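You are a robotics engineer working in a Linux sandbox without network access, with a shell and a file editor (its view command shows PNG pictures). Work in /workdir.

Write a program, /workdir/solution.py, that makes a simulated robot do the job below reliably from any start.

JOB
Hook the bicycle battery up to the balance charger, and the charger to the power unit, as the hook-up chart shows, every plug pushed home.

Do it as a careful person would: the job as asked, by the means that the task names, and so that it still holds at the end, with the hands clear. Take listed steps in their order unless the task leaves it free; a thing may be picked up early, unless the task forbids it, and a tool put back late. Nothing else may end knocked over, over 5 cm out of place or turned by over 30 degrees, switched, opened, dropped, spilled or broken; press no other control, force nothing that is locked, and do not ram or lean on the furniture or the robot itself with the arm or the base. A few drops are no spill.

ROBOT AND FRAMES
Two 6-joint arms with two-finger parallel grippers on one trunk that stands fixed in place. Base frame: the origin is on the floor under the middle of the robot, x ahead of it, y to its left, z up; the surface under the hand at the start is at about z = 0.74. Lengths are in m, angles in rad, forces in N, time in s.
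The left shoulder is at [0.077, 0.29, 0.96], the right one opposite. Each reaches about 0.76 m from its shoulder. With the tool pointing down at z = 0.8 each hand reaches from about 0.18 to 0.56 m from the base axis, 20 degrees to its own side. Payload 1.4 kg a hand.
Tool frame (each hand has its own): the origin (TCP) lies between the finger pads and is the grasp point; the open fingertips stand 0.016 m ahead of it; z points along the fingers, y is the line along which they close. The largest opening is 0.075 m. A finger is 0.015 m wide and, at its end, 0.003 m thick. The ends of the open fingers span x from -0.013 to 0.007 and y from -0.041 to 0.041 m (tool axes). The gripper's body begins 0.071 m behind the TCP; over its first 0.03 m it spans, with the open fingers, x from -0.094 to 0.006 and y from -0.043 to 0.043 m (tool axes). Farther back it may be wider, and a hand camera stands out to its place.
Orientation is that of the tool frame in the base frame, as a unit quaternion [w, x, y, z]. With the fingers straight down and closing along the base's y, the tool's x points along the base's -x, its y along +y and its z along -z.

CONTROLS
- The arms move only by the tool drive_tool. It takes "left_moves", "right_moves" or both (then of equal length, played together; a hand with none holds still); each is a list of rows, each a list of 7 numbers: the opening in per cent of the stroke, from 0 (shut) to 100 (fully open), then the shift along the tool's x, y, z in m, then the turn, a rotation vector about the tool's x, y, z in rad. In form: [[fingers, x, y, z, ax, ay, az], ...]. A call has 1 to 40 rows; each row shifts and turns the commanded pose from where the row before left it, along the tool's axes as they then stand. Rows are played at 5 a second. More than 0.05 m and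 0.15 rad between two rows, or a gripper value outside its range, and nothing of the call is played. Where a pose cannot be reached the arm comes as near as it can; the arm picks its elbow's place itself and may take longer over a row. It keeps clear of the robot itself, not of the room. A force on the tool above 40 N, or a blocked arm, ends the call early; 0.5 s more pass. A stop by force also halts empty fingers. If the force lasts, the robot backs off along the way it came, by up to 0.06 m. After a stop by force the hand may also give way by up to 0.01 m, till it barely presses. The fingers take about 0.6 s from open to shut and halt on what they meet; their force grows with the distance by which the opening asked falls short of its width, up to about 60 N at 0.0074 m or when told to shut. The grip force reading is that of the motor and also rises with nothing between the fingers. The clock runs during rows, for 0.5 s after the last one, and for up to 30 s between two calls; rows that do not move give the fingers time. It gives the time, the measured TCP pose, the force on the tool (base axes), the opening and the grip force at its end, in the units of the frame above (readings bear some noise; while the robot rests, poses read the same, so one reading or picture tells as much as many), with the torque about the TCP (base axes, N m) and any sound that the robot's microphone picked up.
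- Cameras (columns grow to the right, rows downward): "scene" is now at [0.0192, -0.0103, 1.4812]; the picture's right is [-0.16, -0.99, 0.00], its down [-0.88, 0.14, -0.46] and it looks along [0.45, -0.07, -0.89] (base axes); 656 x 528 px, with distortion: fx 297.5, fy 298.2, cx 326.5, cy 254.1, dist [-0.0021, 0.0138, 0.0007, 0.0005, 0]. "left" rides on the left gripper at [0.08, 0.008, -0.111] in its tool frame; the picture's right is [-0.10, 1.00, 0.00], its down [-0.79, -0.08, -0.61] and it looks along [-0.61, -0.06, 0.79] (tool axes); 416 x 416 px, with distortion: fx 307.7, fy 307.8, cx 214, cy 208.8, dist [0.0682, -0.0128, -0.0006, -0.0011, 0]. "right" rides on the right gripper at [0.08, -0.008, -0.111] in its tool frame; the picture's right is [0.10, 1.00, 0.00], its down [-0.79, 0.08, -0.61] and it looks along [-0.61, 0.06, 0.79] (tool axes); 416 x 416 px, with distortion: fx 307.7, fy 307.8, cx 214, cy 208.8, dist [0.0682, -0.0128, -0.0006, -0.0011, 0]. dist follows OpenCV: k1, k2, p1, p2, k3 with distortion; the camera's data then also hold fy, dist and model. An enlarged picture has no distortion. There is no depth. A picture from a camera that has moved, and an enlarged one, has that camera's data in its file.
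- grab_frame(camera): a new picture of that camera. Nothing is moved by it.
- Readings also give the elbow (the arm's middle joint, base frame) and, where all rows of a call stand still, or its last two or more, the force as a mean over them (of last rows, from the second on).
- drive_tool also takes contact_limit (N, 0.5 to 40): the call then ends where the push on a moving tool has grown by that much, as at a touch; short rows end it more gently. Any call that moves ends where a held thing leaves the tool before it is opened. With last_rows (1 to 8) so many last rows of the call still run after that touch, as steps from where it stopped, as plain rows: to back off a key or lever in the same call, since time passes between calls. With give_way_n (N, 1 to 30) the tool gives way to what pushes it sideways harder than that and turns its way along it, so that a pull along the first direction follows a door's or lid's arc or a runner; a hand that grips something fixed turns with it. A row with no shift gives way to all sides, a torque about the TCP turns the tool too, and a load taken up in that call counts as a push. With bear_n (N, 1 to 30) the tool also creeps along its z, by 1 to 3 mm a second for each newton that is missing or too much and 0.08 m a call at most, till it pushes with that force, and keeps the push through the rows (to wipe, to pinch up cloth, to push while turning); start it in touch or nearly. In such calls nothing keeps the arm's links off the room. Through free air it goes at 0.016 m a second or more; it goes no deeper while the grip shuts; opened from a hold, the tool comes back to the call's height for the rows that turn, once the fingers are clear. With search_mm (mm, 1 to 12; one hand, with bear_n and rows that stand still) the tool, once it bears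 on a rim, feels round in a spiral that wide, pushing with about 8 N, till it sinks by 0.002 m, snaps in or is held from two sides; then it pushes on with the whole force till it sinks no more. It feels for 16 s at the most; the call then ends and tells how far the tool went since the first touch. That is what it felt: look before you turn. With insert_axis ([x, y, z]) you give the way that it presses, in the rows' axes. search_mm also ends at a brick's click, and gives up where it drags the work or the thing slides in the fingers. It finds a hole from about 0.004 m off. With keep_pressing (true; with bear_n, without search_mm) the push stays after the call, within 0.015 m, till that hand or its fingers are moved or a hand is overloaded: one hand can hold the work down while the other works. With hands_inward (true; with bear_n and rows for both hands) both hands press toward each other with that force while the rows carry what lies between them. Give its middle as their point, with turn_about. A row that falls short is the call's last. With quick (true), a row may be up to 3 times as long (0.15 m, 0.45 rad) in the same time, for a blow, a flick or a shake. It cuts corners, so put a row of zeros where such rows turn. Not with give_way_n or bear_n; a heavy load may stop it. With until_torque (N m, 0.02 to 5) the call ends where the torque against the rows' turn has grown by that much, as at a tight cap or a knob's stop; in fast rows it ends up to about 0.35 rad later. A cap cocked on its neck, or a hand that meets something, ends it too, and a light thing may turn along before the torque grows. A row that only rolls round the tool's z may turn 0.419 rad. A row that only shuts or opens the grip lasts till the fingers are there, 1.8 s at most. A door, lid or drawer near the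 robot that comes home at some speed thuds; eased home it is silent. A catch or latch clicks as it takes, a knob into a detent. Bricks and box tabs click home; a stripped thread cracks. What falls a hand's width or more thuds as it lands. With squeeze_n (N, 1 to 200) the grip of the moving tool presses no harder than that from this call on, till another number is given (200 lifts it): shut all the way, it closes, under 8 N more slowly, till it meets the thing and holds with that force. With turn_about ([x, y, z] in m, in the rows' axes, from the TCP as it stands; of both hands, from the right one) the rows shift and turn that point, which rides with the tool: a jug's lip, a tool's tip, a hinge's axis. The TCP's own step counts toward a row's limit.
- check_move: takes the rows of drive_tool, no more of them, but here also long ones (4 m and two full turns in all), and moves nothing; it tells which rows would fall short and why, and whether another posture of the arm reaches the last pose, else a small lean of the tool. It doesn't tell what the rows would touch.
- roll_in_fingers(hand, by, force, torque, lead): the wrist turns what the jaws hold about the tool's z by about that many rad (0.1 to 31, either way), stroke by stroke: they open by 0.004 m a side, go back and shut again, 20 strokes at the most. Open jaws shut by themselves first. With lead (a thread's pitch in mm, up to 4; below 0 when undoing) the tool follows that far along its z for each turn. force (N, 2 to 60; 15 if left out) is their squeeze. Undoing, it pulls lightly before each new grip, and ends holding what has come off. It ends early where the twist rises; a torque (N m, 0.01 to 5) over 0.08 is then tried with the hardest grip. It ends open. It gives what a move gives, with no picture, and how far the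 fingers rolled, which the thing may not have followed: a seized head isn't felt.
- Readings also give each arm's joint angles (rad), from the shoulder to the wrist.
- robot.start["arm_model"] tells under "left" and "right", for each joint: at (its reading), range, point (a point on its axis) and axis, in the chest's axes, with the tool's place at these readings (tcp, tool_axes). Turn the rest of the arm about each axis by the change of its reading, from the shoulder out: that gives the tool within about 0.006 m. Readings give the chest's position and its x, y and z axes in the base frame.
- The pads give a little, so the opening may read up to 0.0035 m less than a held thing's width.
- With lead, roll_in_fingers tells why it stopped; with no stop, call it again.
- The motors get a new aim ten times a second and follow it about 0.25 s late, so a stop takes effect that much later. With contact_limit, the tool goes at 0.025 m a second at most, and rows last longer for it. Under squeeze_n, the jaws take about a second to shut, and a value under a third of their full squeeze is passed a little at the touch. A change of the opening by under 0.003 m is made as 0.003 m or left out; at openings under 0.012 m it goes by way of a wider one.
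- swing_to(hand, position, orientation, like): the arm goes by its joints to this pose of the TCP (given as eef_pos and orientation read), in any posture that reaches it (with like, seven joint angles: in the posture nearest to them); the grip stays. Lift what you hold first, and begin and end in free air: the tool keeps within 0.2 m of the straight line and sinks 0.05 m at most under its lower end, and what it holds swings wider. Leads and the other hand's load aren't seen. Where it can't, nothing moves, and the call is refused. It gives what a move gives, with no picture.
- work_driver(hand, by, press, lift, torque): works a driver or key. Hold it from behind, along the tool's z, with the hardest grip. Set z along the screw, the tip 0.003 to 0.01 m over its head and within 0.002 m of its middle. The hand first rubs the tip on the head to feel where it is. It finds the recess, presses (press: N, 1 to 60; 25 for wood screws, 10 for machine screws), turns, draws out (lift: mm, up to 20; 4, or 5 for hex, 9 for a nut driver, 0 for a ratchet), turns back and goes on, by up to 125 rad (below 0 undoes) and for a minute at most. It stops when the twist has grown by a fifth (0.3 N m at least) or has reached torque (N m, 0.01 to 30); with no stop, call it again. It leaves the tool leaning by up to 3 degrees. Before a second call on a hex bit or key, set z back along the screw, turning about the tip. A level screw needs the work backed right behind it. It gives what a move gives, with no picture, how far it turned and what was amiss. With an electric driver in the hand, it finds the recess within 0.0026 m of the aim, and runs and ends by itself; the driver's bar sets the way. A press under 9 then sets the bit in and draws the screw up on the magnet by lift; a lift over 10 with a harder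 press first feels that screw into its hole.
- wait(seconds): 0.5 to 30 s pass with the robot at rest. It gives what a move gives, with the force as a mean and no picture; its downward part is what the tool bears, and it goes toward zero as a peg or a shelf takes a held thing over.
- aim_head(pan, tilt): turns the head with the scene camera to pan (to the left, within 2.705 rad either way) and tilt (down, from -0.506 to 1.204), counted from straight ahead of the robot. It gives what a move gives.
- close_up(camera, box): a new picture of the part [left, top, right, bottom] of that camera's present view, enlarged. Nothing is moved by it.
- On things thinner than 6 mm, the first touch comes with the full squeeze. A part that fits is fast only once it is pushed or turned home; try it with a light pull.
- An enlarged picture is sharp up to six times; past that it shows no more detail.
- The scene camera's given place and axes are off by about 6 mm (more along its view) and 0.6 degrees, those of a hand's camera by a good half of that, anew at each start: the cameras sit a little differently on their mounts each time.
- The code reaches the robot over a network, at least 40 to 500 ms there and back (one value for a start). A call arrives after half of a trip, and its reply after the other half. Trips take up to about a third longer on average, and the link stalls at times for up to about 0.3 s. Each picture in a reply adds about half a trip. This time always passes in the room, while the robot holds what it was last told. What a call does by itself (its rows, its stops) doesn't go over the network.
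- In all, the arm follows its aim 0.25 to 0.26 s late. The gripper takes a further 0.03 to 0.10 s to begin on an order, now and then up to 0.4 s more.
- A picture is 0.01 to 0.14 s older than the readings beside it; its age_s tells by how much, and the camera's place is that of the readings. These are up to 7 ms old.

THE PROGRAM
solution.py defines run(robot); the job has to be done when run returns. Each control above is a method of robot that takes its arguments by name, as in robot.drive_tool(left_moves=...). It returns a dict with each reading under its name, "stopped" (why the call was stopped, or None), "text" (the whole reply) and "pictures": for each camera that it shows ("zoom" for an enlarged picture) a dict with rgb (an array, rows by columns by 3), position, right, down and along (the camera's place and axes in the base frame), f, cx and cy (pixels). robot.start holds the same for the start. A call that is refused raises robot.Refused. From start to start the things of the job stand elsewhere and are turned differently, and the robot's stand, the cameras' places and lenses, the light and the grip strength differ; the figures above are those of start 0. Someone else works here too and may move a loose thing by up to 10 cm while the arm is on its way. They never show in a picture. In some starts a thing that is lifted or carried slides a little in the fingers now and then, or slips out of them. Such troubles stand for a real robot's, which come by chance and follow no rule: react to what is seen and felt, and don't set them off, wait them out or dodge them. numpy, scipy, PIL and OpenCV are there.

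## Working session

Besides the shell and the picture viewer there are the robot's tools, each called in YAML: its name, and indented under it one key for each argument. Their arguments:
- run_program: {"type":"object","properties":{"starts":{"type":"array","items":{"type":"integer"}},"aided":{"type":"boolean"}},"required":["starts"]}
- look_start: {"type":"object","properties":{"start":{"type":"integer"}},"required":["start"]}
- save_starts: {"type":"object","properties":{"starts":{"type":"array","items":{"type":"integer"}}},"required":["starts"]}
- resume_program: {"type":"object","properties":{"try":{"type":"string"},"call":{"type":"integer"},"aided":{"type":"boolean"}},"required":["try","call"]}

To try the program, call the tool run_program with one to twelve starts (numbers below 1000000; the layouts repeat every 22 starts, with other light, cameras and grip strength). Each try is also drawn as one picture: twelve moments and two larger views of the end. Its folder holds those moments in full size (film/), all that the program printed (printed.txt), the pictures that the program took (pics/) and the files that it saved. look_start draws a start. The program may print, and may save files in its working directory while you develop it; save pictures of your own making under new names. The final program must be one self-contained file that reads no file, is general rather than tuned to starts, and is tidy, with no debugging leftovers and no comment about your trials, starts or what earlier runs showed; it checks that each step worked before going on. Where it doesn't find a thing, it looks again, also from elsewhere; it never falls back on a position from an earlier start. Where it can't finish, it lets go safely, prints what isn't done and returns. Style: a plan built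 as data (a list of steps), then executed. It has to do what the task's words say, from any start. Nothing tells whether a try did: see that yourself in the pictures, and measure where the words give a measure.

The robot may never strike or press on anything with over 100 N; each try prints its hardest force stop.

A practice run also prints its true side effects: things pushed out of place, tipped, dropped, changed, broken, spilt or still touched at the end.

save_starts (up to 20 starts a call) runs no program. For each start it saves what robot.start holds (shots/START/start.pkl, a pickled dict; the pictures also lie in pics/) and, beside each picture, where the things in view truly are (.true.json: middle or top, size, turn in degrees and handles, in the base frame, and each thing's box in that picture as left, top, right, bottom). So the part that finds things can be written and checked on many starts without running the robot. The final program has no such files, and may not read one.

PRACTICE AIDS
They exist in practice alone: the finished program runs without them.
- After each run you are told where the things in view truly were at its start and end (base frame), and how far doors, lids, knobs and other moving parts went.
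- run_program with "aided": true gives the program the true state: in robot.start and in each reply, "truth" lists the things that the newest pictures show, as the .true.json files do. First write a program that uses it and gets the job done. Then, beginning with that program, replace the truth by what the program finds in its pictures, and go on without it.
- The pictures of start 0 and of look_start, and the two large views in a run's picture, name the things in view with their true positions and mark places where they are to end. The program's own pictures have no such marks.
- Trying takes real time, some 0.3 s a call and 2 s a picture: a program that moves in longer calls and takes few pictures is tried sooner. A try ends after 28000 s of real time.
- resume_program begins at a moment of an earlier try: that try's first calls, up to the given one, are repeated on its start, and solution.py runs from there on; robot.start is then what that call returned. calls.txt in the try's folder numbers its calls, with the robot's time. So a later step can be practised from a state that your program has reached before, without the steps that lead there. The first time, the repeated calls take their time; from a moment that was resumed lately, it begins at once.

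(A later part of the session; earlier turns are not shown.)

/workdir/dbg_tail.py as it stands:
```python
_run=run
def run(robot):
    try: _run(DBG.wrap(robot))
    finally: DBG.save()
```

```bash
cd /workdir && ls && wc -l src/*.py && cat build.sh
```

```text
__pycache__
ba.py
ba2.py
build.sh
cam.py
dbg_head.py
dbg_tail.py
dev.py
ds1.pkl
e1.py
e2.py
e3.py
exp_head.py
kin.py
lay.py
lib.py
mont.py
pd.py
pics
pj.py
runs
sh.py
shots
solution.py
src
start0
t1.out
t1.py
t2.py
v
   64 src/a_geom.py
  115 src/b_shapes.py
  187 src/c_vision.py
  133 src/d_arm.py
  195 src/e_hand.py
  134 src/f_survey.py
  191 src/g_job.py
 1019 total
#!/bin/bash
# ./build.sh dev [extra.py]  |  ./build.sh final
cd /workdir
if [ "$1" = final ]; then cat src/*.py | grep -v '#dbg' > solution.py
else cat dbg_head.py src/*.py $2 dbg_tail.py > solution.py; fi
python3 -m py_compile solution.py && wc -l solution.py
```

```bash
cd /workdir && cat src/a_geom.py src/b_shapes.py src/c_vision.py
```

```text
"""Hooks the battery up to the balance charger, and the charger to the power unit."""
import itertools

import cv2
import numpy as np
from scipy.spatial.transform import Rotation

MM = 0.001
DEG = np.pi / 180
BENCH = 0.74


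class Trouble(Exception):
    """A step did not work."""


# ---------------------------------------------------------------- poses

def pose(shift=(0, 0, 0), turn=(0, 0, 0)):
    """4 x 4 pose from a shift and a rotation vector."""
    T = np.eye(4)
    T[:3, :3] = cv2.Rodrigues(np.array(turn, float))[0]
    T[:3, 3] = shift
    return T


def inverse(T):
    return np.linalg.inv(T)


def apply(T, points):
    return np.asarray(points) @ T[:3, :3].T + T[:3, 3]


def turn_of(T):
    return Rotation.from_matrix(T[:3, :3]).as_rotvec()


def offset(A, B):
    """Shift and turn that lead from pose A to pose B, in A's axes."""
    D = inverse(A) @ B
    return np.r_[D[:3, 3], turn_of(D)]


def yaw_of(T):
    return np.arctan2(T[1, 0], T[0, 0])


def spread(shift_mm, turn_deg):
    """Standard deviations of a pose's six freedoms."""
    return np.r_[np.broadcast_to(shift_mm, 3) * MM, np.broadcast_to(turn_deg, 3) * DEG]


def hand_pose(position, yaw, tilt):
    """Tool pose with the fingers down, tilted forward, and closing across the heading."""
    return pose(position, (0, 0, yaw)) @ pose(turn=(0, np.pi - tilt, 0))


def raised(T, height):
    return pose((0, 0, height)) @ T


def first(item):
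    return item[0]


# ---------------------------------------------------------------- shapes
# A shape is a list of convex parts (tint, points). A later part hides the outline of an
# earlier one, and parts of one tint merge. A tint weighs red, green and blue so that the
# sum is higher inside the part than around it.

TINTS = {
    "red": (1.0, -0.5, -0.5),
    "yellow": (0.5, 0.5, -1.0),
    "brass": (0.1, 1.2, -1.3),
    "white": (0.5, 0.5, 0.5),
    "black": (-0.33, -0.33, -0.33),
    "green": (-1.5, 2.0, -0.5),
    "blue": (-1.2, 0.0, 1.2),
    "grey": (-1.4, -0.4, 1.0),
}
FINGERTIP = np.array([6, 0, 16.5]) * MM     # the corner that comes nearest to the bench


def block(x, y, z, rounding=0.0):
    """Points of a box with rounded edges, from its three ranges in mm."""
    ways = np.array([w for w in itertools.product((-1, 0, 1), repeat=3) if any(w)], float)
    ways /= np.linalg.norm(ways, axis=1, keepdims=True)
    corners = np.array(list(itertools.product(*[(a + rounding, b - rounding) for a, b in (x, y, z)])))
    return np.unique((corners[:, None] + rounding * ways).reshape(-1, 3), axis=0) * MM


def lathe(sides, *rings):
    """Points of a prism along x, from rings (x, radius) in mm."""
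    angles = (np.arange(sides) + 0.5) * 2 * np.pi / sides
    return np.array([(x, r * np.cos(a), r * np.sin(a)) for x, r in rings for a in angles]) * MM


class Plug:
    """A kind of plug. Its frame is where it is gripped, x along the pin, z up."""

    def __init__(self, colour, length, width, nose):
        self.colour, self.width, self.nose = colour, width * MM, nose[0] * MM
        self.round = len(nose) == 2
        rear, front, tip = -9, length - 9, length - 9 + nose[0]
        self.tip = pose((tip * MM, 0, 0))
        if self.round:
            self.shape = [("brass", lathe(16, (front, nose[1] / 2), (tip - 2, nose[1] / 2), (tip, 1))),
                          (colour, lathe(8, (front, 6.4), (rear + 3.3, 6.4), (rear, 4.2)))]
        else:
            y, z = nose[1] / 2, nose[2] / 2
            self.shape = [(colour, block((front, tip), (-y, y), (-z, z))),
                          (colour, block((rear, front), (-width / 2, width / 2), (-5.85, 5.85), 1.25))]
        self.shape += [("black", lathe(12, (rear, 3.7), (rear - 7, 2.9))),
                       (None, lathe(8, (rear - 7, 2.8), (rear - 14, 3.2)))]
        self.core = np.array([(x, y * width, 0) for x in range(rear + 3, front - 2, 2) for y in (-0.3, 0, 0.3)]) * MM

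    def at_depth(self, depth):
        """Its pose in a socket's frame with the tip this far in."""
        return pose((depth, 0, 0)) @ inverse(self.tip)


PLUGS = {
    "red": Plug("red", 30, 11.8, nose=(15, 3.9)),
    "black": Plug("black", 30, 11.8, nose=(15, 3.9)),
    "yellow": Plug("yellow", 26, 17.9, nose=(8, 14, 6.6)),
    "white": Plug("white", 26, 21, nose=(7, 17, 3.9)),
}
HOLES = {"yellow": (15.0, 7.7), "white": (18.7, 5.3)}
SOCKET_HEIGHT = 20.0


class Device:
    """A box with sockets. Its frame is on the bench under the middle of its front, x inward."""

    def __init__(self, tint, width, height, rim, sockets):
        self.bounds = np.array([(0, -width / 2, 0), (100, width / 2, height)]) * MM
        self.sockets = {colour: pose((0, y * MM, SOCKET_HEIGHT * MM)) for colour, y in sockets.items()}
        self.shape = [(tint, block((0, 100), (-width / 2, width / 2), (-0.3, height - 0.3), 4.2))]
        for colour, socket in self.sockets.items():
            y, z = np.array([16.0, 10.95]) - {"white": 0.05, "black": rim + 0.45}.get(colour, rim)
            self.shape.append((colour, apply(socket, block((0, 0), (-y, y), (-z, z)))))
            if colour in HOLES:
                y, z = np.array(HOLES[colour]) / 2
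                hole = block((0, 0), (-y, y), (-z, z))
            else:
                hole = lathe(20, (0, 2.0))
            self.shape.append(("hole", apply(socket, hole)))


TINTS["hole"] = TINTS["black"]
DEVICES = {
    "power unit": Device("green", 130, 70, 0.45, {"red": 28, "black": -28}),
    "charger": Device("blue", 230, 42, 0.1, {"red": 81, "black": 27, "yellow": -27, "white": -81}),
    "battery": Device("grey", 140, 80, 0.5, {"yellow": 28, "white": -28}),
}


def hand_shape(gap):
    """The fingertips, the fingers and the gripper's body in the tool frame."""
    tip = [(6, 0, 16), (-5, 0, 16), (6, 2.5, 17.1), (6, 3.2, 15.7), (6, 6.9, -5), (6, 0, -5), (-23.8, 0.3, -5)]
    root = [(6, 6.9, -5), (6, 0, -5), (-23.8, 0, -5), (-50, -0.5, -38), (7, 25, -54), (7, 28, -71),
            (7, 0, -71), (-90, 0, -71)]
    parts = []
    for tint, points in (("black", tip), (None, root)):
        finger = np.array(points) * MM + (0, gap / 2, 0)
        parts += [(tint, finger), (tint, finger * (1, -1, 1))]
    return parts + [(None, block((-94, 7), (-55, 55), (-110, -62)))]


def grasp_pose(tilt, shift=0.0):
    """The tool's pose in a plug's frame, with the fingertips on the bench beside it."""
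    return hand_pose((shift - 4 * MM, 0, -5.4 * MM), 0, tilt) @ pose(-FINGERTIP)


def hand_points(gap):
    """Points all over the fingers, the gripper's body and the camera."""
    parts = [points for _, points in hand_shape(gap)] + [block((60, 100), (-30, 30), (-140, -98))]
    return np.concatenate([np.linspace(a, b, 15) for points in parts for a, b in itertools.combinations(points, 2)])


# ---------------------------------------------------------------- vision

BENCH_GREY = 120


def camera_pose(picture):
    return pose(picture["position"], turn_of(np.column_stack([picture[k] for k in ("right", "down", "along")])))


class View:
    """A picture without distortion, its camera's pose, and the pixels known to be covered."""

    def __init__(self, rgb, focal, centre, camera):
        self.rgb = cv2.GaussianBlur(rgb.astype(np.float32), (0, 0), 0.7)
        self.focal, self.centre, self.camera = focal, np.array(centre, float), camera
        self.covered = np.zeros(rgb.shape[:2], np.uint8)
        self.maps = {}

    def project(self, points):
        local = apply(inverse(self.camera), points)
        return self.centre + self.focal * local[..., :2] / np.maximum(local[..., 2:], 0.01)

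    def cover(self, shape, T, margin=1.0 * MM):
        """Marks the pixels that this shape takes up."""
        self.maps = {}
        for _, points in shape:
            points = apply(T, points)
            hull = cv2.convexHull(self.project(points).round().astype(np.int32))
            width = 2 * margin * self.focal / np.linalg.norm(points.mean(0) - self.camera[:3, 3])
            cv2.fillConvexPoly(self.covered, hull, 1)
            cv2.polylines(self.covered, [hull], True, 1, int(width) + 1)

    def shows(self, pixels):
        u, v = pixels.round().astype(int).T
        rows, columns = self.covered.shape
        inside = (u > 2) & (v > 2) & (u < columns - 3) & (v < rows - 3)
        return inside & (self.covered[v.clip(0, rows - 1), u.clip(0, columns - 1)] == 0)

    def colours_at(self, pixels):
        u, v = pixels.round().astype(int).clip(0, np.array(self.rgb.shape[1::-1]) - 1).T
        return self.rgb[v, u]

    def outline(self, shape, T, spacing):
        """Samples along the shape's outline: points in its frame, pixels, outward normals, tints."""
        hulls = []
        for _, points in shape:
            pixels = self.project(apply(T, points))
            order = cv2.convexHull(pixels.astype(np.float32), returnPoints=False)[:, 0]
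            sides = np.roll(pixels[order], -1, 0) - pixels[order]
            lengths = np.linalg.norm(sides, axis=1) + 1e-9
            hulls.append((points[order], pixels[order], sides[:, ::-1] * (1, -1) / lengths[:, None], lengths))
        samples = []
        for i, (tint, _) in enumerate(shape):
            if tint is None:
                continue
            corners, _, normals, lengths = hulls[i]
            ends = np.cumsum(lengths)
            count = int(np.clip(ends[-1] / spacing, 8, 160))
            way = (np.arange(count) + 0.5) * ends[-1] / count
            side = np.searchsorted(ends, way)
            rest = ((ends[side] - way) / lengths[side])[:, None]
            points = rest * corners[side] + (1 - rest) * np.roll(corners, -1, 0)[side]
            pixels = self.project(apply(T, points))
            free = np.ones(count, bool)
            for j, (other, _) in enumerate(shape):
                if j > i or (j < i and other == tint):
                    free &= ((pixels[:, None] - hulls[j][1]) * hulls[j][2]).sum(2).max(1) > 1.0
            samples.append((points[free], pixels[free], normals[side][free], np.full(free.sum(), tint, object)))
        return [np.concatenate(column) for column in zip(*samples)]

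    def edge_maps(self, tint, cell):
        """For 16 directions, how clearly an edge of this tint passes near each cell of the picture."""
        if (tint, cell) not in self.maps:
            small = cv2.resize(self.rgb, None, fx=1 / cell, fy=1 / cell, interpolation=cv2.INTER_AREA)
            value = small @ np.float32(TINTS[tint])
            light = cv2.blur(small.mean(2), (3, 3)) + 10
            slope = [cv2.Sobel(value, -1, *d, scale=-0.25) / light for d in ((1, 0), (0, 1))]
            size = np.hypot(*slope) + 1e-6
            covered = cv2.resize(self.covered, small.shape[1::-1], interpolation=cv2.INTER_NEAREST) > 0
            maps = []
            for angle in np.arange(16) * np.pi / 8:
                agreement = np.maximum(slope[0] * np.cos(angle) + slope[1] * np.sin(angle), 0) / size
                clear = (size ** 2 / (size ** 2 + 0.18 ** 2) * agreement ** 4).astype(np.float32)
                clear[covered] = 0.25
                maps.append(0.7 * cv2.dilate(clear, np.ones((3, 3))) + 0.3 * clear)
            self.maps[tint, cell] = maps
        return self.maps[tint, cell]

    def search(self, shape, guesses, reach, cell):
        """Slides each guessed pose across the view by up to reach. Gives (score, pose), best first."""
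        found = []
        for T in guesses:
            metres = cell * apply(inverse(self.camera), T[:3, 3])[2] / self.focal
            r = int(np.clip(reach / metres, 1, 90))
            _, pixels, normals, tints = self.outline(shape, T, 2 * cell)
            directions = np.round(np.arctan2(normals[:, 1], normals[:, 0]) * 8 / np.pi).astype(int) % 16
            score = np.zeros((2 * r + 1, 2 * r + 1), np.float32)
            for (u, v), direction, tint in zip((pixels // cell).astype(int) - r, directions, tints):
                part = self.edge_maps(tint, cell)[direction][max(v, 0):max(v + 2 * r + 1, 0),
                                                             max(u, 0):max(u + 2 * r + 1, 0)]
                score[max(-v, 0):, max(-u, 0):][:part.shape[0], :part.shape[1]] += part - 0.25
            v, u = np.unravel_index(score.argmax(), score.shape)
            shift = self.camera[:3, :2] @ (u - r, v - r) * metres
            found.append((score[v, u] / len(pixels) + 0.25, pose(shift) @ T))
        return sorted(found, key=lambda item: -item[0])

    def edges_near(self, pixels, normals, tints, window):
        """Distance along each normal to the likeliest edge of its tint, and that edge's clearness."""
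        steps = np.arange(-int(2 * window) - 3, int(2 * window) + 4)
        along = normals[:, ::-1] * (1, -1)
        colours = 0
        for aside in (-1.5, 0, 1.5):
            grid = ((pixels + aside * along)[:, None] + steps[:, None] * normals[:, None]).astype(np.float32)
            colours = colours + cv2.remap(self.rgb, grid, None, cv2.INTER_LINEAR,
                                          borderMode=cv2.BORDER_REPLICATE) / 3
        value = (colours * np.array([TINTS[t] for t in tints])[:, None]).sum(2)
        drop = value[:, :-2] - value[:, 2:]
        before, here, after = drop[:, :-2], drop[:, 1:-1], drop[:, 2:]
        contrast = np.maximum(here, 0) / (colours.mean(2)[:, 2:-2] + 10)
        clear = contrast ** 2 / (contrast ** 2 + 0.15 ** 2) * (here >= before) * (here > after)
        best = np.arange(len(pixels)), (clear * np.exp(-0.5 * (steps[2:-2] / window) ** 2)).argmax(1)
        bend = np.minimum(before[best] - 2 * here[best] + after[best], -1e-6)
        return steps[2:-2][best[1]] + np.clip(0.5 * (before[best] - after[best]) / bend, -0.5, 0.5), clear[best]

    def fit(self, shape, T, prior, sigma, windows=(6, 4, 3, 2, 1.5, 1.5)):
        """Lays the outline on the picture's edges. Gives the share of it that fits, and the pose."""
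        share = 0.0
        for window in windows:
            samples = self.outline(shape, T, 3)
            points, pixels, normals, tints = [column[self.shows(samples[1])] for column in samples]
            if len(points) < 12:
                return 0.0, T
            distance, clear = self.edges_near(pixels, normals, tints, window)
            edges = pixels + distance[:, None] * normals

            def misses(trial):
                return ((self.project(apply(trial, points)) - edges) * normals).sum(1)

            slopes = np.column_stack([(misses(T @ pose(d[:3], d[3:])) - misses(T)) / 1e-5
                                      for d in np.eye(6) * 1e-5])
            for _ in range(4):
                miss = misses(T)
                weighted = slopes.T * (clear ** 2 / (1 + (miss / (0.6 * window)) ** 2) ** 2)
                step = -np.linalg.solve(weighted @ slopes + np.diag(sigma ** -2.0),
                                        weighted @ miss - offset(T, prior) / sigma ** 2)
                T = T @ pose(step[:3], step[3:])
            share = np.mean((abs(misses(T)) < 1.3) & (clear > 0.25))
        return share, T

    def likeness(self, plug, T):
        """From 0 to 1, how well the picture has this plug's outline and colour at this pose."""
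        _, pixels, normals, tints = self.outline(plug.shape, T, 2)
        distance, clear = self.edges_near(pixels, normals, tints, 1.5)
        colours = self.colours_at(self.project(apply(T, plug.core)))
        return (np.mean((abs(distance) < 1.3) * np.minimum(2 * clear, 1) * self.shows(pixels))
                * np.sqrt(np.mean(has_colour(colours, plug.colour))))


def has_colour(rgb, colour):
    """Whether pixels have the colour of this lead."""
    r, g, b = np.moveaxis(rgb / BENCH_GREY, -1, 0)
    plain = rgb.max(-1) < 1.5 * rgb.min(-1)
    return {"red": r > 1.8 * g, "yellow": (g > 1.6 * b) & (r > g),
            "white": plain & (g > 0.8), "black": plain & (g < 0.7)}[colour]


class Camera:
    """Takes enlarged pictures, with their colours balanced on the grey of the bench."""

    def __init__(self, robot, name):
        self.robot, self.name, self.lens = robot, name, robot.start["pictures"][name]
        self.gains = np.ones(3)

    def view(self, place, point, radius):
        """What lies around a point, seen by the camera at this place."""
        x, y, z = apply(inverse(place), point)
        size = np.array(self.lens["rgb"].shape[1::-1])
        half = size * min(self.lens["f"] * radius / z / size[0], 0.5)
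        middle = np.clip(np.array([x, y]) * self.lens["f"] / z + (self.lens["cx"], self.lens["cy"]), half, size - half)
        box = np.r_[middle - half, middle + half].round().astype(int).tolist()
        picture = self.robot.close_up(camera=self.name, box=box)["pictures"]["zoom"]
        return View(picture["rgb"] * self.gains, picture["f"], (picture["cx"], picture["cy"]), place)

    def balance(self, view):
        self.gains *= BENCH_GREY / np.median(view.rgb[view.covered == 0], axis=0)
```

```bash
cd /workdir && cat src/d_arm.py src/e_hand.py
```

```text
# ---------------------------------------------------------------- arms

STIFFNESS = np.array([80, 80, np.inf, 80, 10, 10, 10])      # of the joints, N m / rad
STICKING = np.array([3, 15, 0, 6, 6, 8, 5]) * 1e-3          # lead that a joint needs to keep moving, rad
CREEP = np.array([3, 1.2, 1, 3, 5, 1.5, 1.5]) * 1e-3        # way over which that lead builds up, rad
STROKE = 75 * MM


class Arm:
    """Moves one arm, making up for the offsets, friction and softness of its joints."""

    def __init__(self, robot, side):
        self.robot, self.side = robot, side
        self.model = {key: np.array(value, float) for key, value in robot.start["arm_model"][side].items()}
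        self.chest = np.array(robot.start["chest position"])
        self.offsets, self.sag = np.zeros(7), np.zeros(7)
        self.read(robot.start)
        self.aim, self.opening = self.joints, self.gap

    def kinematics(self, joints):
        """The tool's pose and its Jacobian."""
        T, axes, points = pose(self.chest), [], []
        for axis, point, angle in zip(self.model["axis"], self.model["point"], joints - self.model["at"]):
            axes.append(T[:3, :3] @ axis)
            points.append(apply(T, point))
            T = T @ pose(point, axis * angle) @ pose(-point)
        T = T @ pose(self.model["tcp"], turn_of(self.model["tool_axes"].T))
        return T, np.vstack([np.cross(axes, T[:3, 3] - points).T, np.transpose(axes)])

    def joints_for(self, target):
        """Joint angles that come nearest to this pose, and how far they miss it."""
        joints, weights = self.joints, np.array([1, 1, 1, 0.3, 0.3, 0.3])
        for _ in range(40):
            T, J = self.kinematics(joints)
            miss = weights * np.r_[(target - T)[:3, 3], turn_of(target @ inverse(T))]
            if np.linalg.norm(miss) < 1e-5:
                break
            J = J * weights[:, None]
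            step = J.T @ np.linalg.solve(J @ J.T + 1e-4 * np.eye(6), miss)
            joints = np.clip(joints + step / max(1, abs(step).max() / 0.3), *self.model["range"].T + self.offsets)
        return joints, np.linalg.norm(miss)

    def read(self, reply):
        self.reply, self.gap = reply, reply[self.side + "_finger_gap"]
        joints = np.array(reply[self.side + "_joint angles"])
        T, J = self.kinematics(joints)
        self.joints = joints + np.linalg.pinv(J[:3]) @ (reply[self.side + "_eef_pos"] - T[:3, 3]) + self.offsets
        self.tool = self.kinematics(self.joints)[0]

    def correct(self, tool):
        """Takes note of where the tool is seen to be."""
        change = self.joints_for(tool)[0] - self.joints
        self.offsets, self.aim = self.offsets + change, self.aim + change
        self.read(self.reply)

    def rows(self, aims):
        path = [self.kinematics(aim - self.offsets)[0] for aim in [self.aim, *aims]]
        fingers = float(np.clip(100 * self.opening / STROKE, 0, 100))
        return {self.side + "_moves": [[fingers] + offset(a, b).tolist() for a, b in zip(path, path[1:])]}

    def reaches(self, *targets):
        """Whether the arm gets to all these poses, short of being stretched out or meeting the robot."""
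        goals, misses = zip(*map(self.joints_for, targets))
        if max(misses) > 1 * MM or min(goal[3] for goal in goals) < 0.6:
            return False
        text = self.robot.check_move(**self.rows(goals))["text"]
        DBG.p("check", text)  #dbg
        return "short by" not in text

    def drive(self, aims):
        """Plays one row for each set of joint angles."""
        for start in range(0, len(aims), 40):
            part = aims[start:start + 40]
            self.read(self.robot.drive_tool(**self.rows(part)))
            self.aim = part[-1]
            DBG.drive(self, self.aim, len(part))  #dbg
            if self.reply["stopped"] or "out of reach" in self.reply["text"]:
                self.aim = self.joints
            if self.reply["stopped"]:
                raise Trouble(self.reply["stopped"])

    def ramp(self, *aims):
        """Leads the joints' aim evenly through new ones."""
        rows = []
        for start, end in zip((self.aim,) + aims, aims):
            rows += list(np.linspace(start, end, int(abs(end - start).max() / 0.045) + 2)[1:])
        self.drive(rows + rows[-1:])

    def lead_for(self, change):
        """How far the aim has to run ahead of each joint for it to make this change."""
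        return self.sag + STICKING * np.tanh(change / CREEP)

    def move(self, *targets, speed=0.15):
        """Goes through free air along straight lines."""
        goals = [self.joints]
        for start, end in zip((self.tool,) + targets, targets):
            way = offset(start, end)
            count = int(max(np.linalg.norm(way[:3]), 0.3 * np.linalg.norm(way[3:])) / (0.2 * speed)) + 1
            for part in np.linspace(0, way, count + 1)[1:]:
                goal, miss = self.joints_for(start @ pose(part[:3], part[3:]))
                goals.append(goal)
            if miss > 10 * MM:
                raise Trouble(f"the {self.side} arm does not reach that far")
        aims = [goal + self.lead_for(goal - before) for before, goal in zip(goals, goals[1:])]
        self.drive([(self.aim + aims[0]) / 2, *aims, aims[-1]])
        self.aim = self.joints + np.clip(self.aim - self.joints, -STICKING - 0.012, STICKING + 0.012)
        if np.linalg.norm((self.tool - targets[-1])[:3, 3]) > 25 * MM:
            raise Trouble(f"the {self.side} arm did not get there")

    def settle(self, target, tolerance=0.7 * MM, tries=4):
        """Creeps to a pose close by."""
        goal = self.joints_for(target)[0]
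        for _ in range(tries):
            if np.linalg.norm(offset(self.tool, target) * (1, 1, 1, 0.03, 0.03, 0.03)) < tolerance:
                break
            change = goal - self.joints
            self.ramp(goal + self.lead_for(change))
            rest = goal - self.joints
            self.sag = np.clip(self.sag + np.where(rest * change > 0, 0.6, 0.25) * rest, -0.03, 0.03)
            DBG.p("   settle", (self.tool - target)[:3, 3] * 1e3)  #dbg

    def press(self, target, line, *forces):
        """Goes for a pose and bears on what is in the way with each force in turn, along the line's x axis."""
        goal = self.joints_for(target)[0]
        J = self.kinematics(goal)[1]
        give = J.T @ np.r_[line[:3, 0], np.cross((line - target)[:3, 3], line[:3, 0])] / STIFFNESS
        self.ramp(*[goal + self.lead_for(goal - self.joints) + force * give for force in forces])

    def grip(self, opening):
        self.opening = opening
        self.drive([self.aim] * 2)


# ---------------------------------------------------------------- hands

PARKING = {"left": hand_pose((0.22, 0.43, 1.03), 0, 20 * DEG), "right": hand_pose((0.26, -0.32, 1.03), 0, 20 * DEG)}
DOWNWARD = pose(turn=(0, np.pi / 2, 0))
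PUSHES = (8, 14, 20, 25, 30, 33)        # N


class Hand(Arm):
    """An arm with its camera and the plug that it holds."""

    def __init__(self, robot, side):
        super().__init__(robot, side)
        self.camera = Camera(robot, side)
        self.mount = inverse(self.tool) @ camera_pose(self.camera.lens)
        self.plug, self.held = None, None

    def view(self, T, radius, hide_fingers=True):
        view = self.camera.view(self.tool @ self.mount, T[:3, 3], radius)
        if hide_fingers:
            view.cover(hand_shape(self.plug.width if self.plug else self.gap), self.tool, 0.5 * MM)
        return view

    def find_mount(self):
        """Where the camera sits on the hand, from where it sees the fingertips, and how sure that is."""
        view, shape = self.view(self.tool @ pose(FINGERTIP), self.gap / 2 + 18 * MM, False), hand_shape(self.gap)
        guesses = [pose(view.camera[:3, 2] * depth * MM) @ self.tool for depth in range(-12, 13, 2)]
        share, T = max([view.fit(shape, T, self.tool, spread(5, 0.3))
                        for _, T in view.search(shape, guesses, 12 * MM, 2)[:3]], key=first)
        DBG.p("fingers", share, offset(self.tool, T)[:3] * 1e3); DBG.show(view, [(shape, T)], "fingers %.2f" % share)  #dbg
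        view.cover(shape, T)
        self.camera.balance(view)
        return share, inverse(T) @ view.camera

    def find_device(self, shape, expected, socket, radius):
        """The pose of a device as this hand sees it."""
        view = self.view(expected @ socket, radius)
        if self.plug:
            view.cover(self.plug.shape, self.tool @ self.held)
        fits = [view.fit(shape, expected, expected, spread(10, 0.5))]
        if fits[0][0] < 0.85:
            guesses = [view.camera @ pose((0, 0, depth * MM), (0, 0, roll * DEG)) @ inverse(view.camera)
                       @ expected @ pose(turn=(0, pitch * DEG, 0))
                       for depth in (-12, 0, 12) for roll in (-6, -3, 0, 3, 6) for pitch in (-4, 0, 4)]
            fits += [view.fit(shape, T, expected, spread(15, (2, 1, 2)), (10, 8, 6, 4, 3, 2, 1.5, 1.5))
                     for _, T in view.search(shape, guesses, radius / 3, 4)[:3]]
        share, T = max(fits, key=first)
        DBG.p("device", share, offset(expected @ socket, T @ socket) / spread(1, 1)); DBG.show(view, [(shape, T)], "device %.2f" % share)  #dbg
        if share < 0.45:
            raise Trouble("the device is not where it was seen")
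        return T

    def find_plug(self, plug, expected, reach):
        """The pose of a plug that is to be gripped."""
        view = self.view(expected, 25 * MM + reach)
        guesses = [pose(view.camera[:3, 2] * depth * reach) @ expected @ pose(turn=(0, 0, yaw * DEG))
                   for depth in (-0.5, 0, 0.5) for yaw in (-10, -5, 0, 5, 10)]
        fits = [view.fit(plug.shape, T, expected, spread((10, 10, 2), (0.5, 0.5, 5)))[1]
                for _, T in view.search(plug.shape, guesses, reach, 4)[:3]]
        score, T = max([(view.likeness(plug, T), T) for T in fits], key=first)
        DBG.p("plug", score, offset(expected, T) / spread(1, 1)); DBG.show(view, [(plug.shape, T)], "plug %.2f" % score)  #dbg
        if score < 0.4:
            raise Trouble(f"the {plug.colour} plug is not where it was seen")
        return T

    def find_held(self):
        """Measures how the plug sits between the fingers, and follows it if it has slid."""
        shape, expected = self.plug.shape, self.tool @ self.held
        view = self.view(expected, 30 * MM)
        share, T = max([view.fit(shape, expected @ pose((x * MM, 0, 0)), expected, spread((2, 0.5, 0.05), (0.3, 3, 0.3)))
                        for x in (-3, 0, 3)], key=first)
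        guesses = [expected @ pose((x * MM, 0, 0), (0, pitch * DEG, 0)) for pitch in range(-24, 25, 4) for x in (-5, 0, 5)]
        slid_share, slid = max([view.fit(shape, guess, expected, spread((1, 0.5, 1), (0.3, 5, 0.3)))
                                for _, guess in view.search(shape, guesses, 10 * MM, 3)[:3]], key=first)
        DBG.p("held", share, offset(expected, T) / spread(1, 1), "slid", slid_share, offset(expected, slid) / spread(1, 1), self.gap * 1e3)  #dbg
        if slid_share > share + 0.12:
            share, T = slid_share, slid
        DBG.show(view, [(shape, T)], "held %.2f" % share)  #dbg
        if share < 0.4 or not self.grips(self.plug):
            raise Trouble(f"the {self.plug.colour} plug has slipped")
        self.held = inverse(self.tool) @ T

    def grips(self, plug):
        return -2.5 * MM < self.gap - plug.width < 0.3 * MM

    def take(self, plug, T, grasp, margin, on_bench=True):
        """Comes down on a plug, looking on the way, and grips it."""
        self.opening = plug.width + 2 * margin
        self.move(raised(T @ grasp, 70 * MM), raised(T @ grasp, 32 * MM))
        T = self.find_plug(plug, T, 25 * MM)
        for _ in range(3):
            self.move(raised(T @ grasp, 16 * MM), speed=0.04)
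            self.settle(raised(T @ grasp, 15 * MM), 1.5 * MM, 2)
            T = self.find_plug(plug, T, 8 * MM)
            self.move(raised(T @ grasp, 2 * MM), speed=0.03)
            if on_bench:
                self.press(raised(T @ grasp, -3 * MM), T @ DOWNWARD, 2)
            else:
                self.settle(T @ grasp, 1 * MM)
            T = self.find_plug(plug, T, 6 * MM)
            miss = offset(T, self.tool @ inverse(grasp))
            DBG.p("grasp miss", miss / spread(1, 1))  #dbg
            if abs(miss[0]) < 5 * MM and abs(miss[1]) < margin and miss[2] < 5 * MM:
                break
        else:
            raise Trouble(f"the fingers do not get round the {plug.colour} plug")
        self.grip(0)
        DBG.p("gap", self.gap * 1e3)  #dbg
        if not self.grips(plug):
            raise Trouble(f"the fingers have not closed on the {plug.colour} plug alone")
        self.plug, self.held = plug, inverse(grasp)
        if on_bench:
            self.move(raised(self.tool, 15 * MM), speed=0.05)
        self.find_held()

    def carry(self, T):
        """Takes the plug over the other leads, and well in front of the devices, to this pose."""
        here = self.tool @ self.held
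        tops = [raised(place, BENCH + 45 * MM - place[2, 3]) for place in (here, T)]
        back = pose((min(T[0, 3] - here[0, 3], 0), 0, 0)) @ tops[0]
        self.move(*[place @ inverse(self.held) for place in (tops[0], back, tops[1], T)], speed=0.08)

    def lay(self, T):
        """Lays the plug on the bench."""
        self.carry(raised(T, 6 * MM))
        self.press(raised(T, -3 * MM) @ inverse(self.held), T @ DOWNWARD, 1.5)
        self.let_go()

    def let_go(self):
        self.ramp(self.joints + self.sag)
        self.plug = None
        self.grip(self.gap + 9 * MM)

    def park(self):
        """Goes up and out of the head camera's way."""
        if abs(offset(self.tool, PARKING[self.side])[:3]).max() > 20 * MM:
            if self.tool[2, 3] < BENCH + 0.1:
                self.move(pose((-8 * MM, 0, 40 * MM)) @ self.tool, speed=0.06)
            self.move(raised(self.tool, max(BENCH + 0.13 - self.tool[2, 3], 0)), PARKING[self.side], speed=0.18)


class Insertion:
    """Guides the plug in a hand into a socket by the hand's camera."""

    def __init__(self, hand, shape, device, socket):
        self.hand, self.shape, self.device, self.socket = hand, shape, device, socket
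        self.look(130 * MM)

    def look(self, radius=85 * MM):
        """Finds the device anew; notes how deep the tip is and how far off the socket's axis."""
        self.device = self.hand.find_device(self.shape, self.device, self.socket, radius)
        self.mouth = self.device @ self.socket
        self.depth, *self.aside = offset(self.mouth, self.hand.tool @ self.hand.held @ self.hand.plug.tip)[:3]
        DBG.p("   tip", offset(self.mouth, self.hand.tool @ self.hand.held @ self.hand.plug.tip) / spread(1, 1))  #dbg

    def tool_at(self, depth, rise=0.0):
        return raised(self.mouth, rise) @ self.hand.plug.at_depth(depth) @ inverse(self.hand.held)

    def enter(self, rise):
        """Lines the tip up just before the socket and sets it in. Tells whether it stayed on the axis."""
        self.hand.move(self.tool_at(-12 * MM, rise), speed=0.04)
        self.look()
        for _ in range(5):
            self.hand.settle(self.tool_at(-4 * MM, rise), tries=3)
            self.look()
            if np.hypot(self.aside[0], self.aside[1] - rise) < 0.9 * MM:
                break
        self.hand.press(self.tool_at(4 * MM, rise), self.mouth, 0)
        self.hand.press(self.tool_at(5 * MM, rise), self.mouth, 3)
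        self.look()
        return np.hypot(*self.aside) < 3 * MM

    def push_home(self):
        """Pushes in strokes of growing force till the plug snaps in. Tells whether it is home."""
        nose = self.hand.plug.nose
        for force in PUSHES:
            for _ in range(5):
                before = self.mouth
                self.hand.press(self.tool_at(nose), self.mouth, force, 3)
                snapped = "snap" in self.hand.reply["text"]
                DBG.p("PUSH", force)  #dbg
                self.look()
                if snapped and self.depth > nose / 2:
                    return True
                if np.hypot(*self.aside) > 3 * MM or (force > 10 and self.depth < 1 * MM):
                    return False
                device_slid = offset(before, self.mouth)[0] > 10 * MM
                if not device_slid:
                    break
        return self.depth > nose - 2.5 * MM

    def back_off(self):
        self.hand.press(self.tool_at(self.depth), self.mouth, 0)
        self.hand.move(self.tool_at(-10 * MM), self.tool_at(-40 * MM, 5 * MM), speed=0.04)
```

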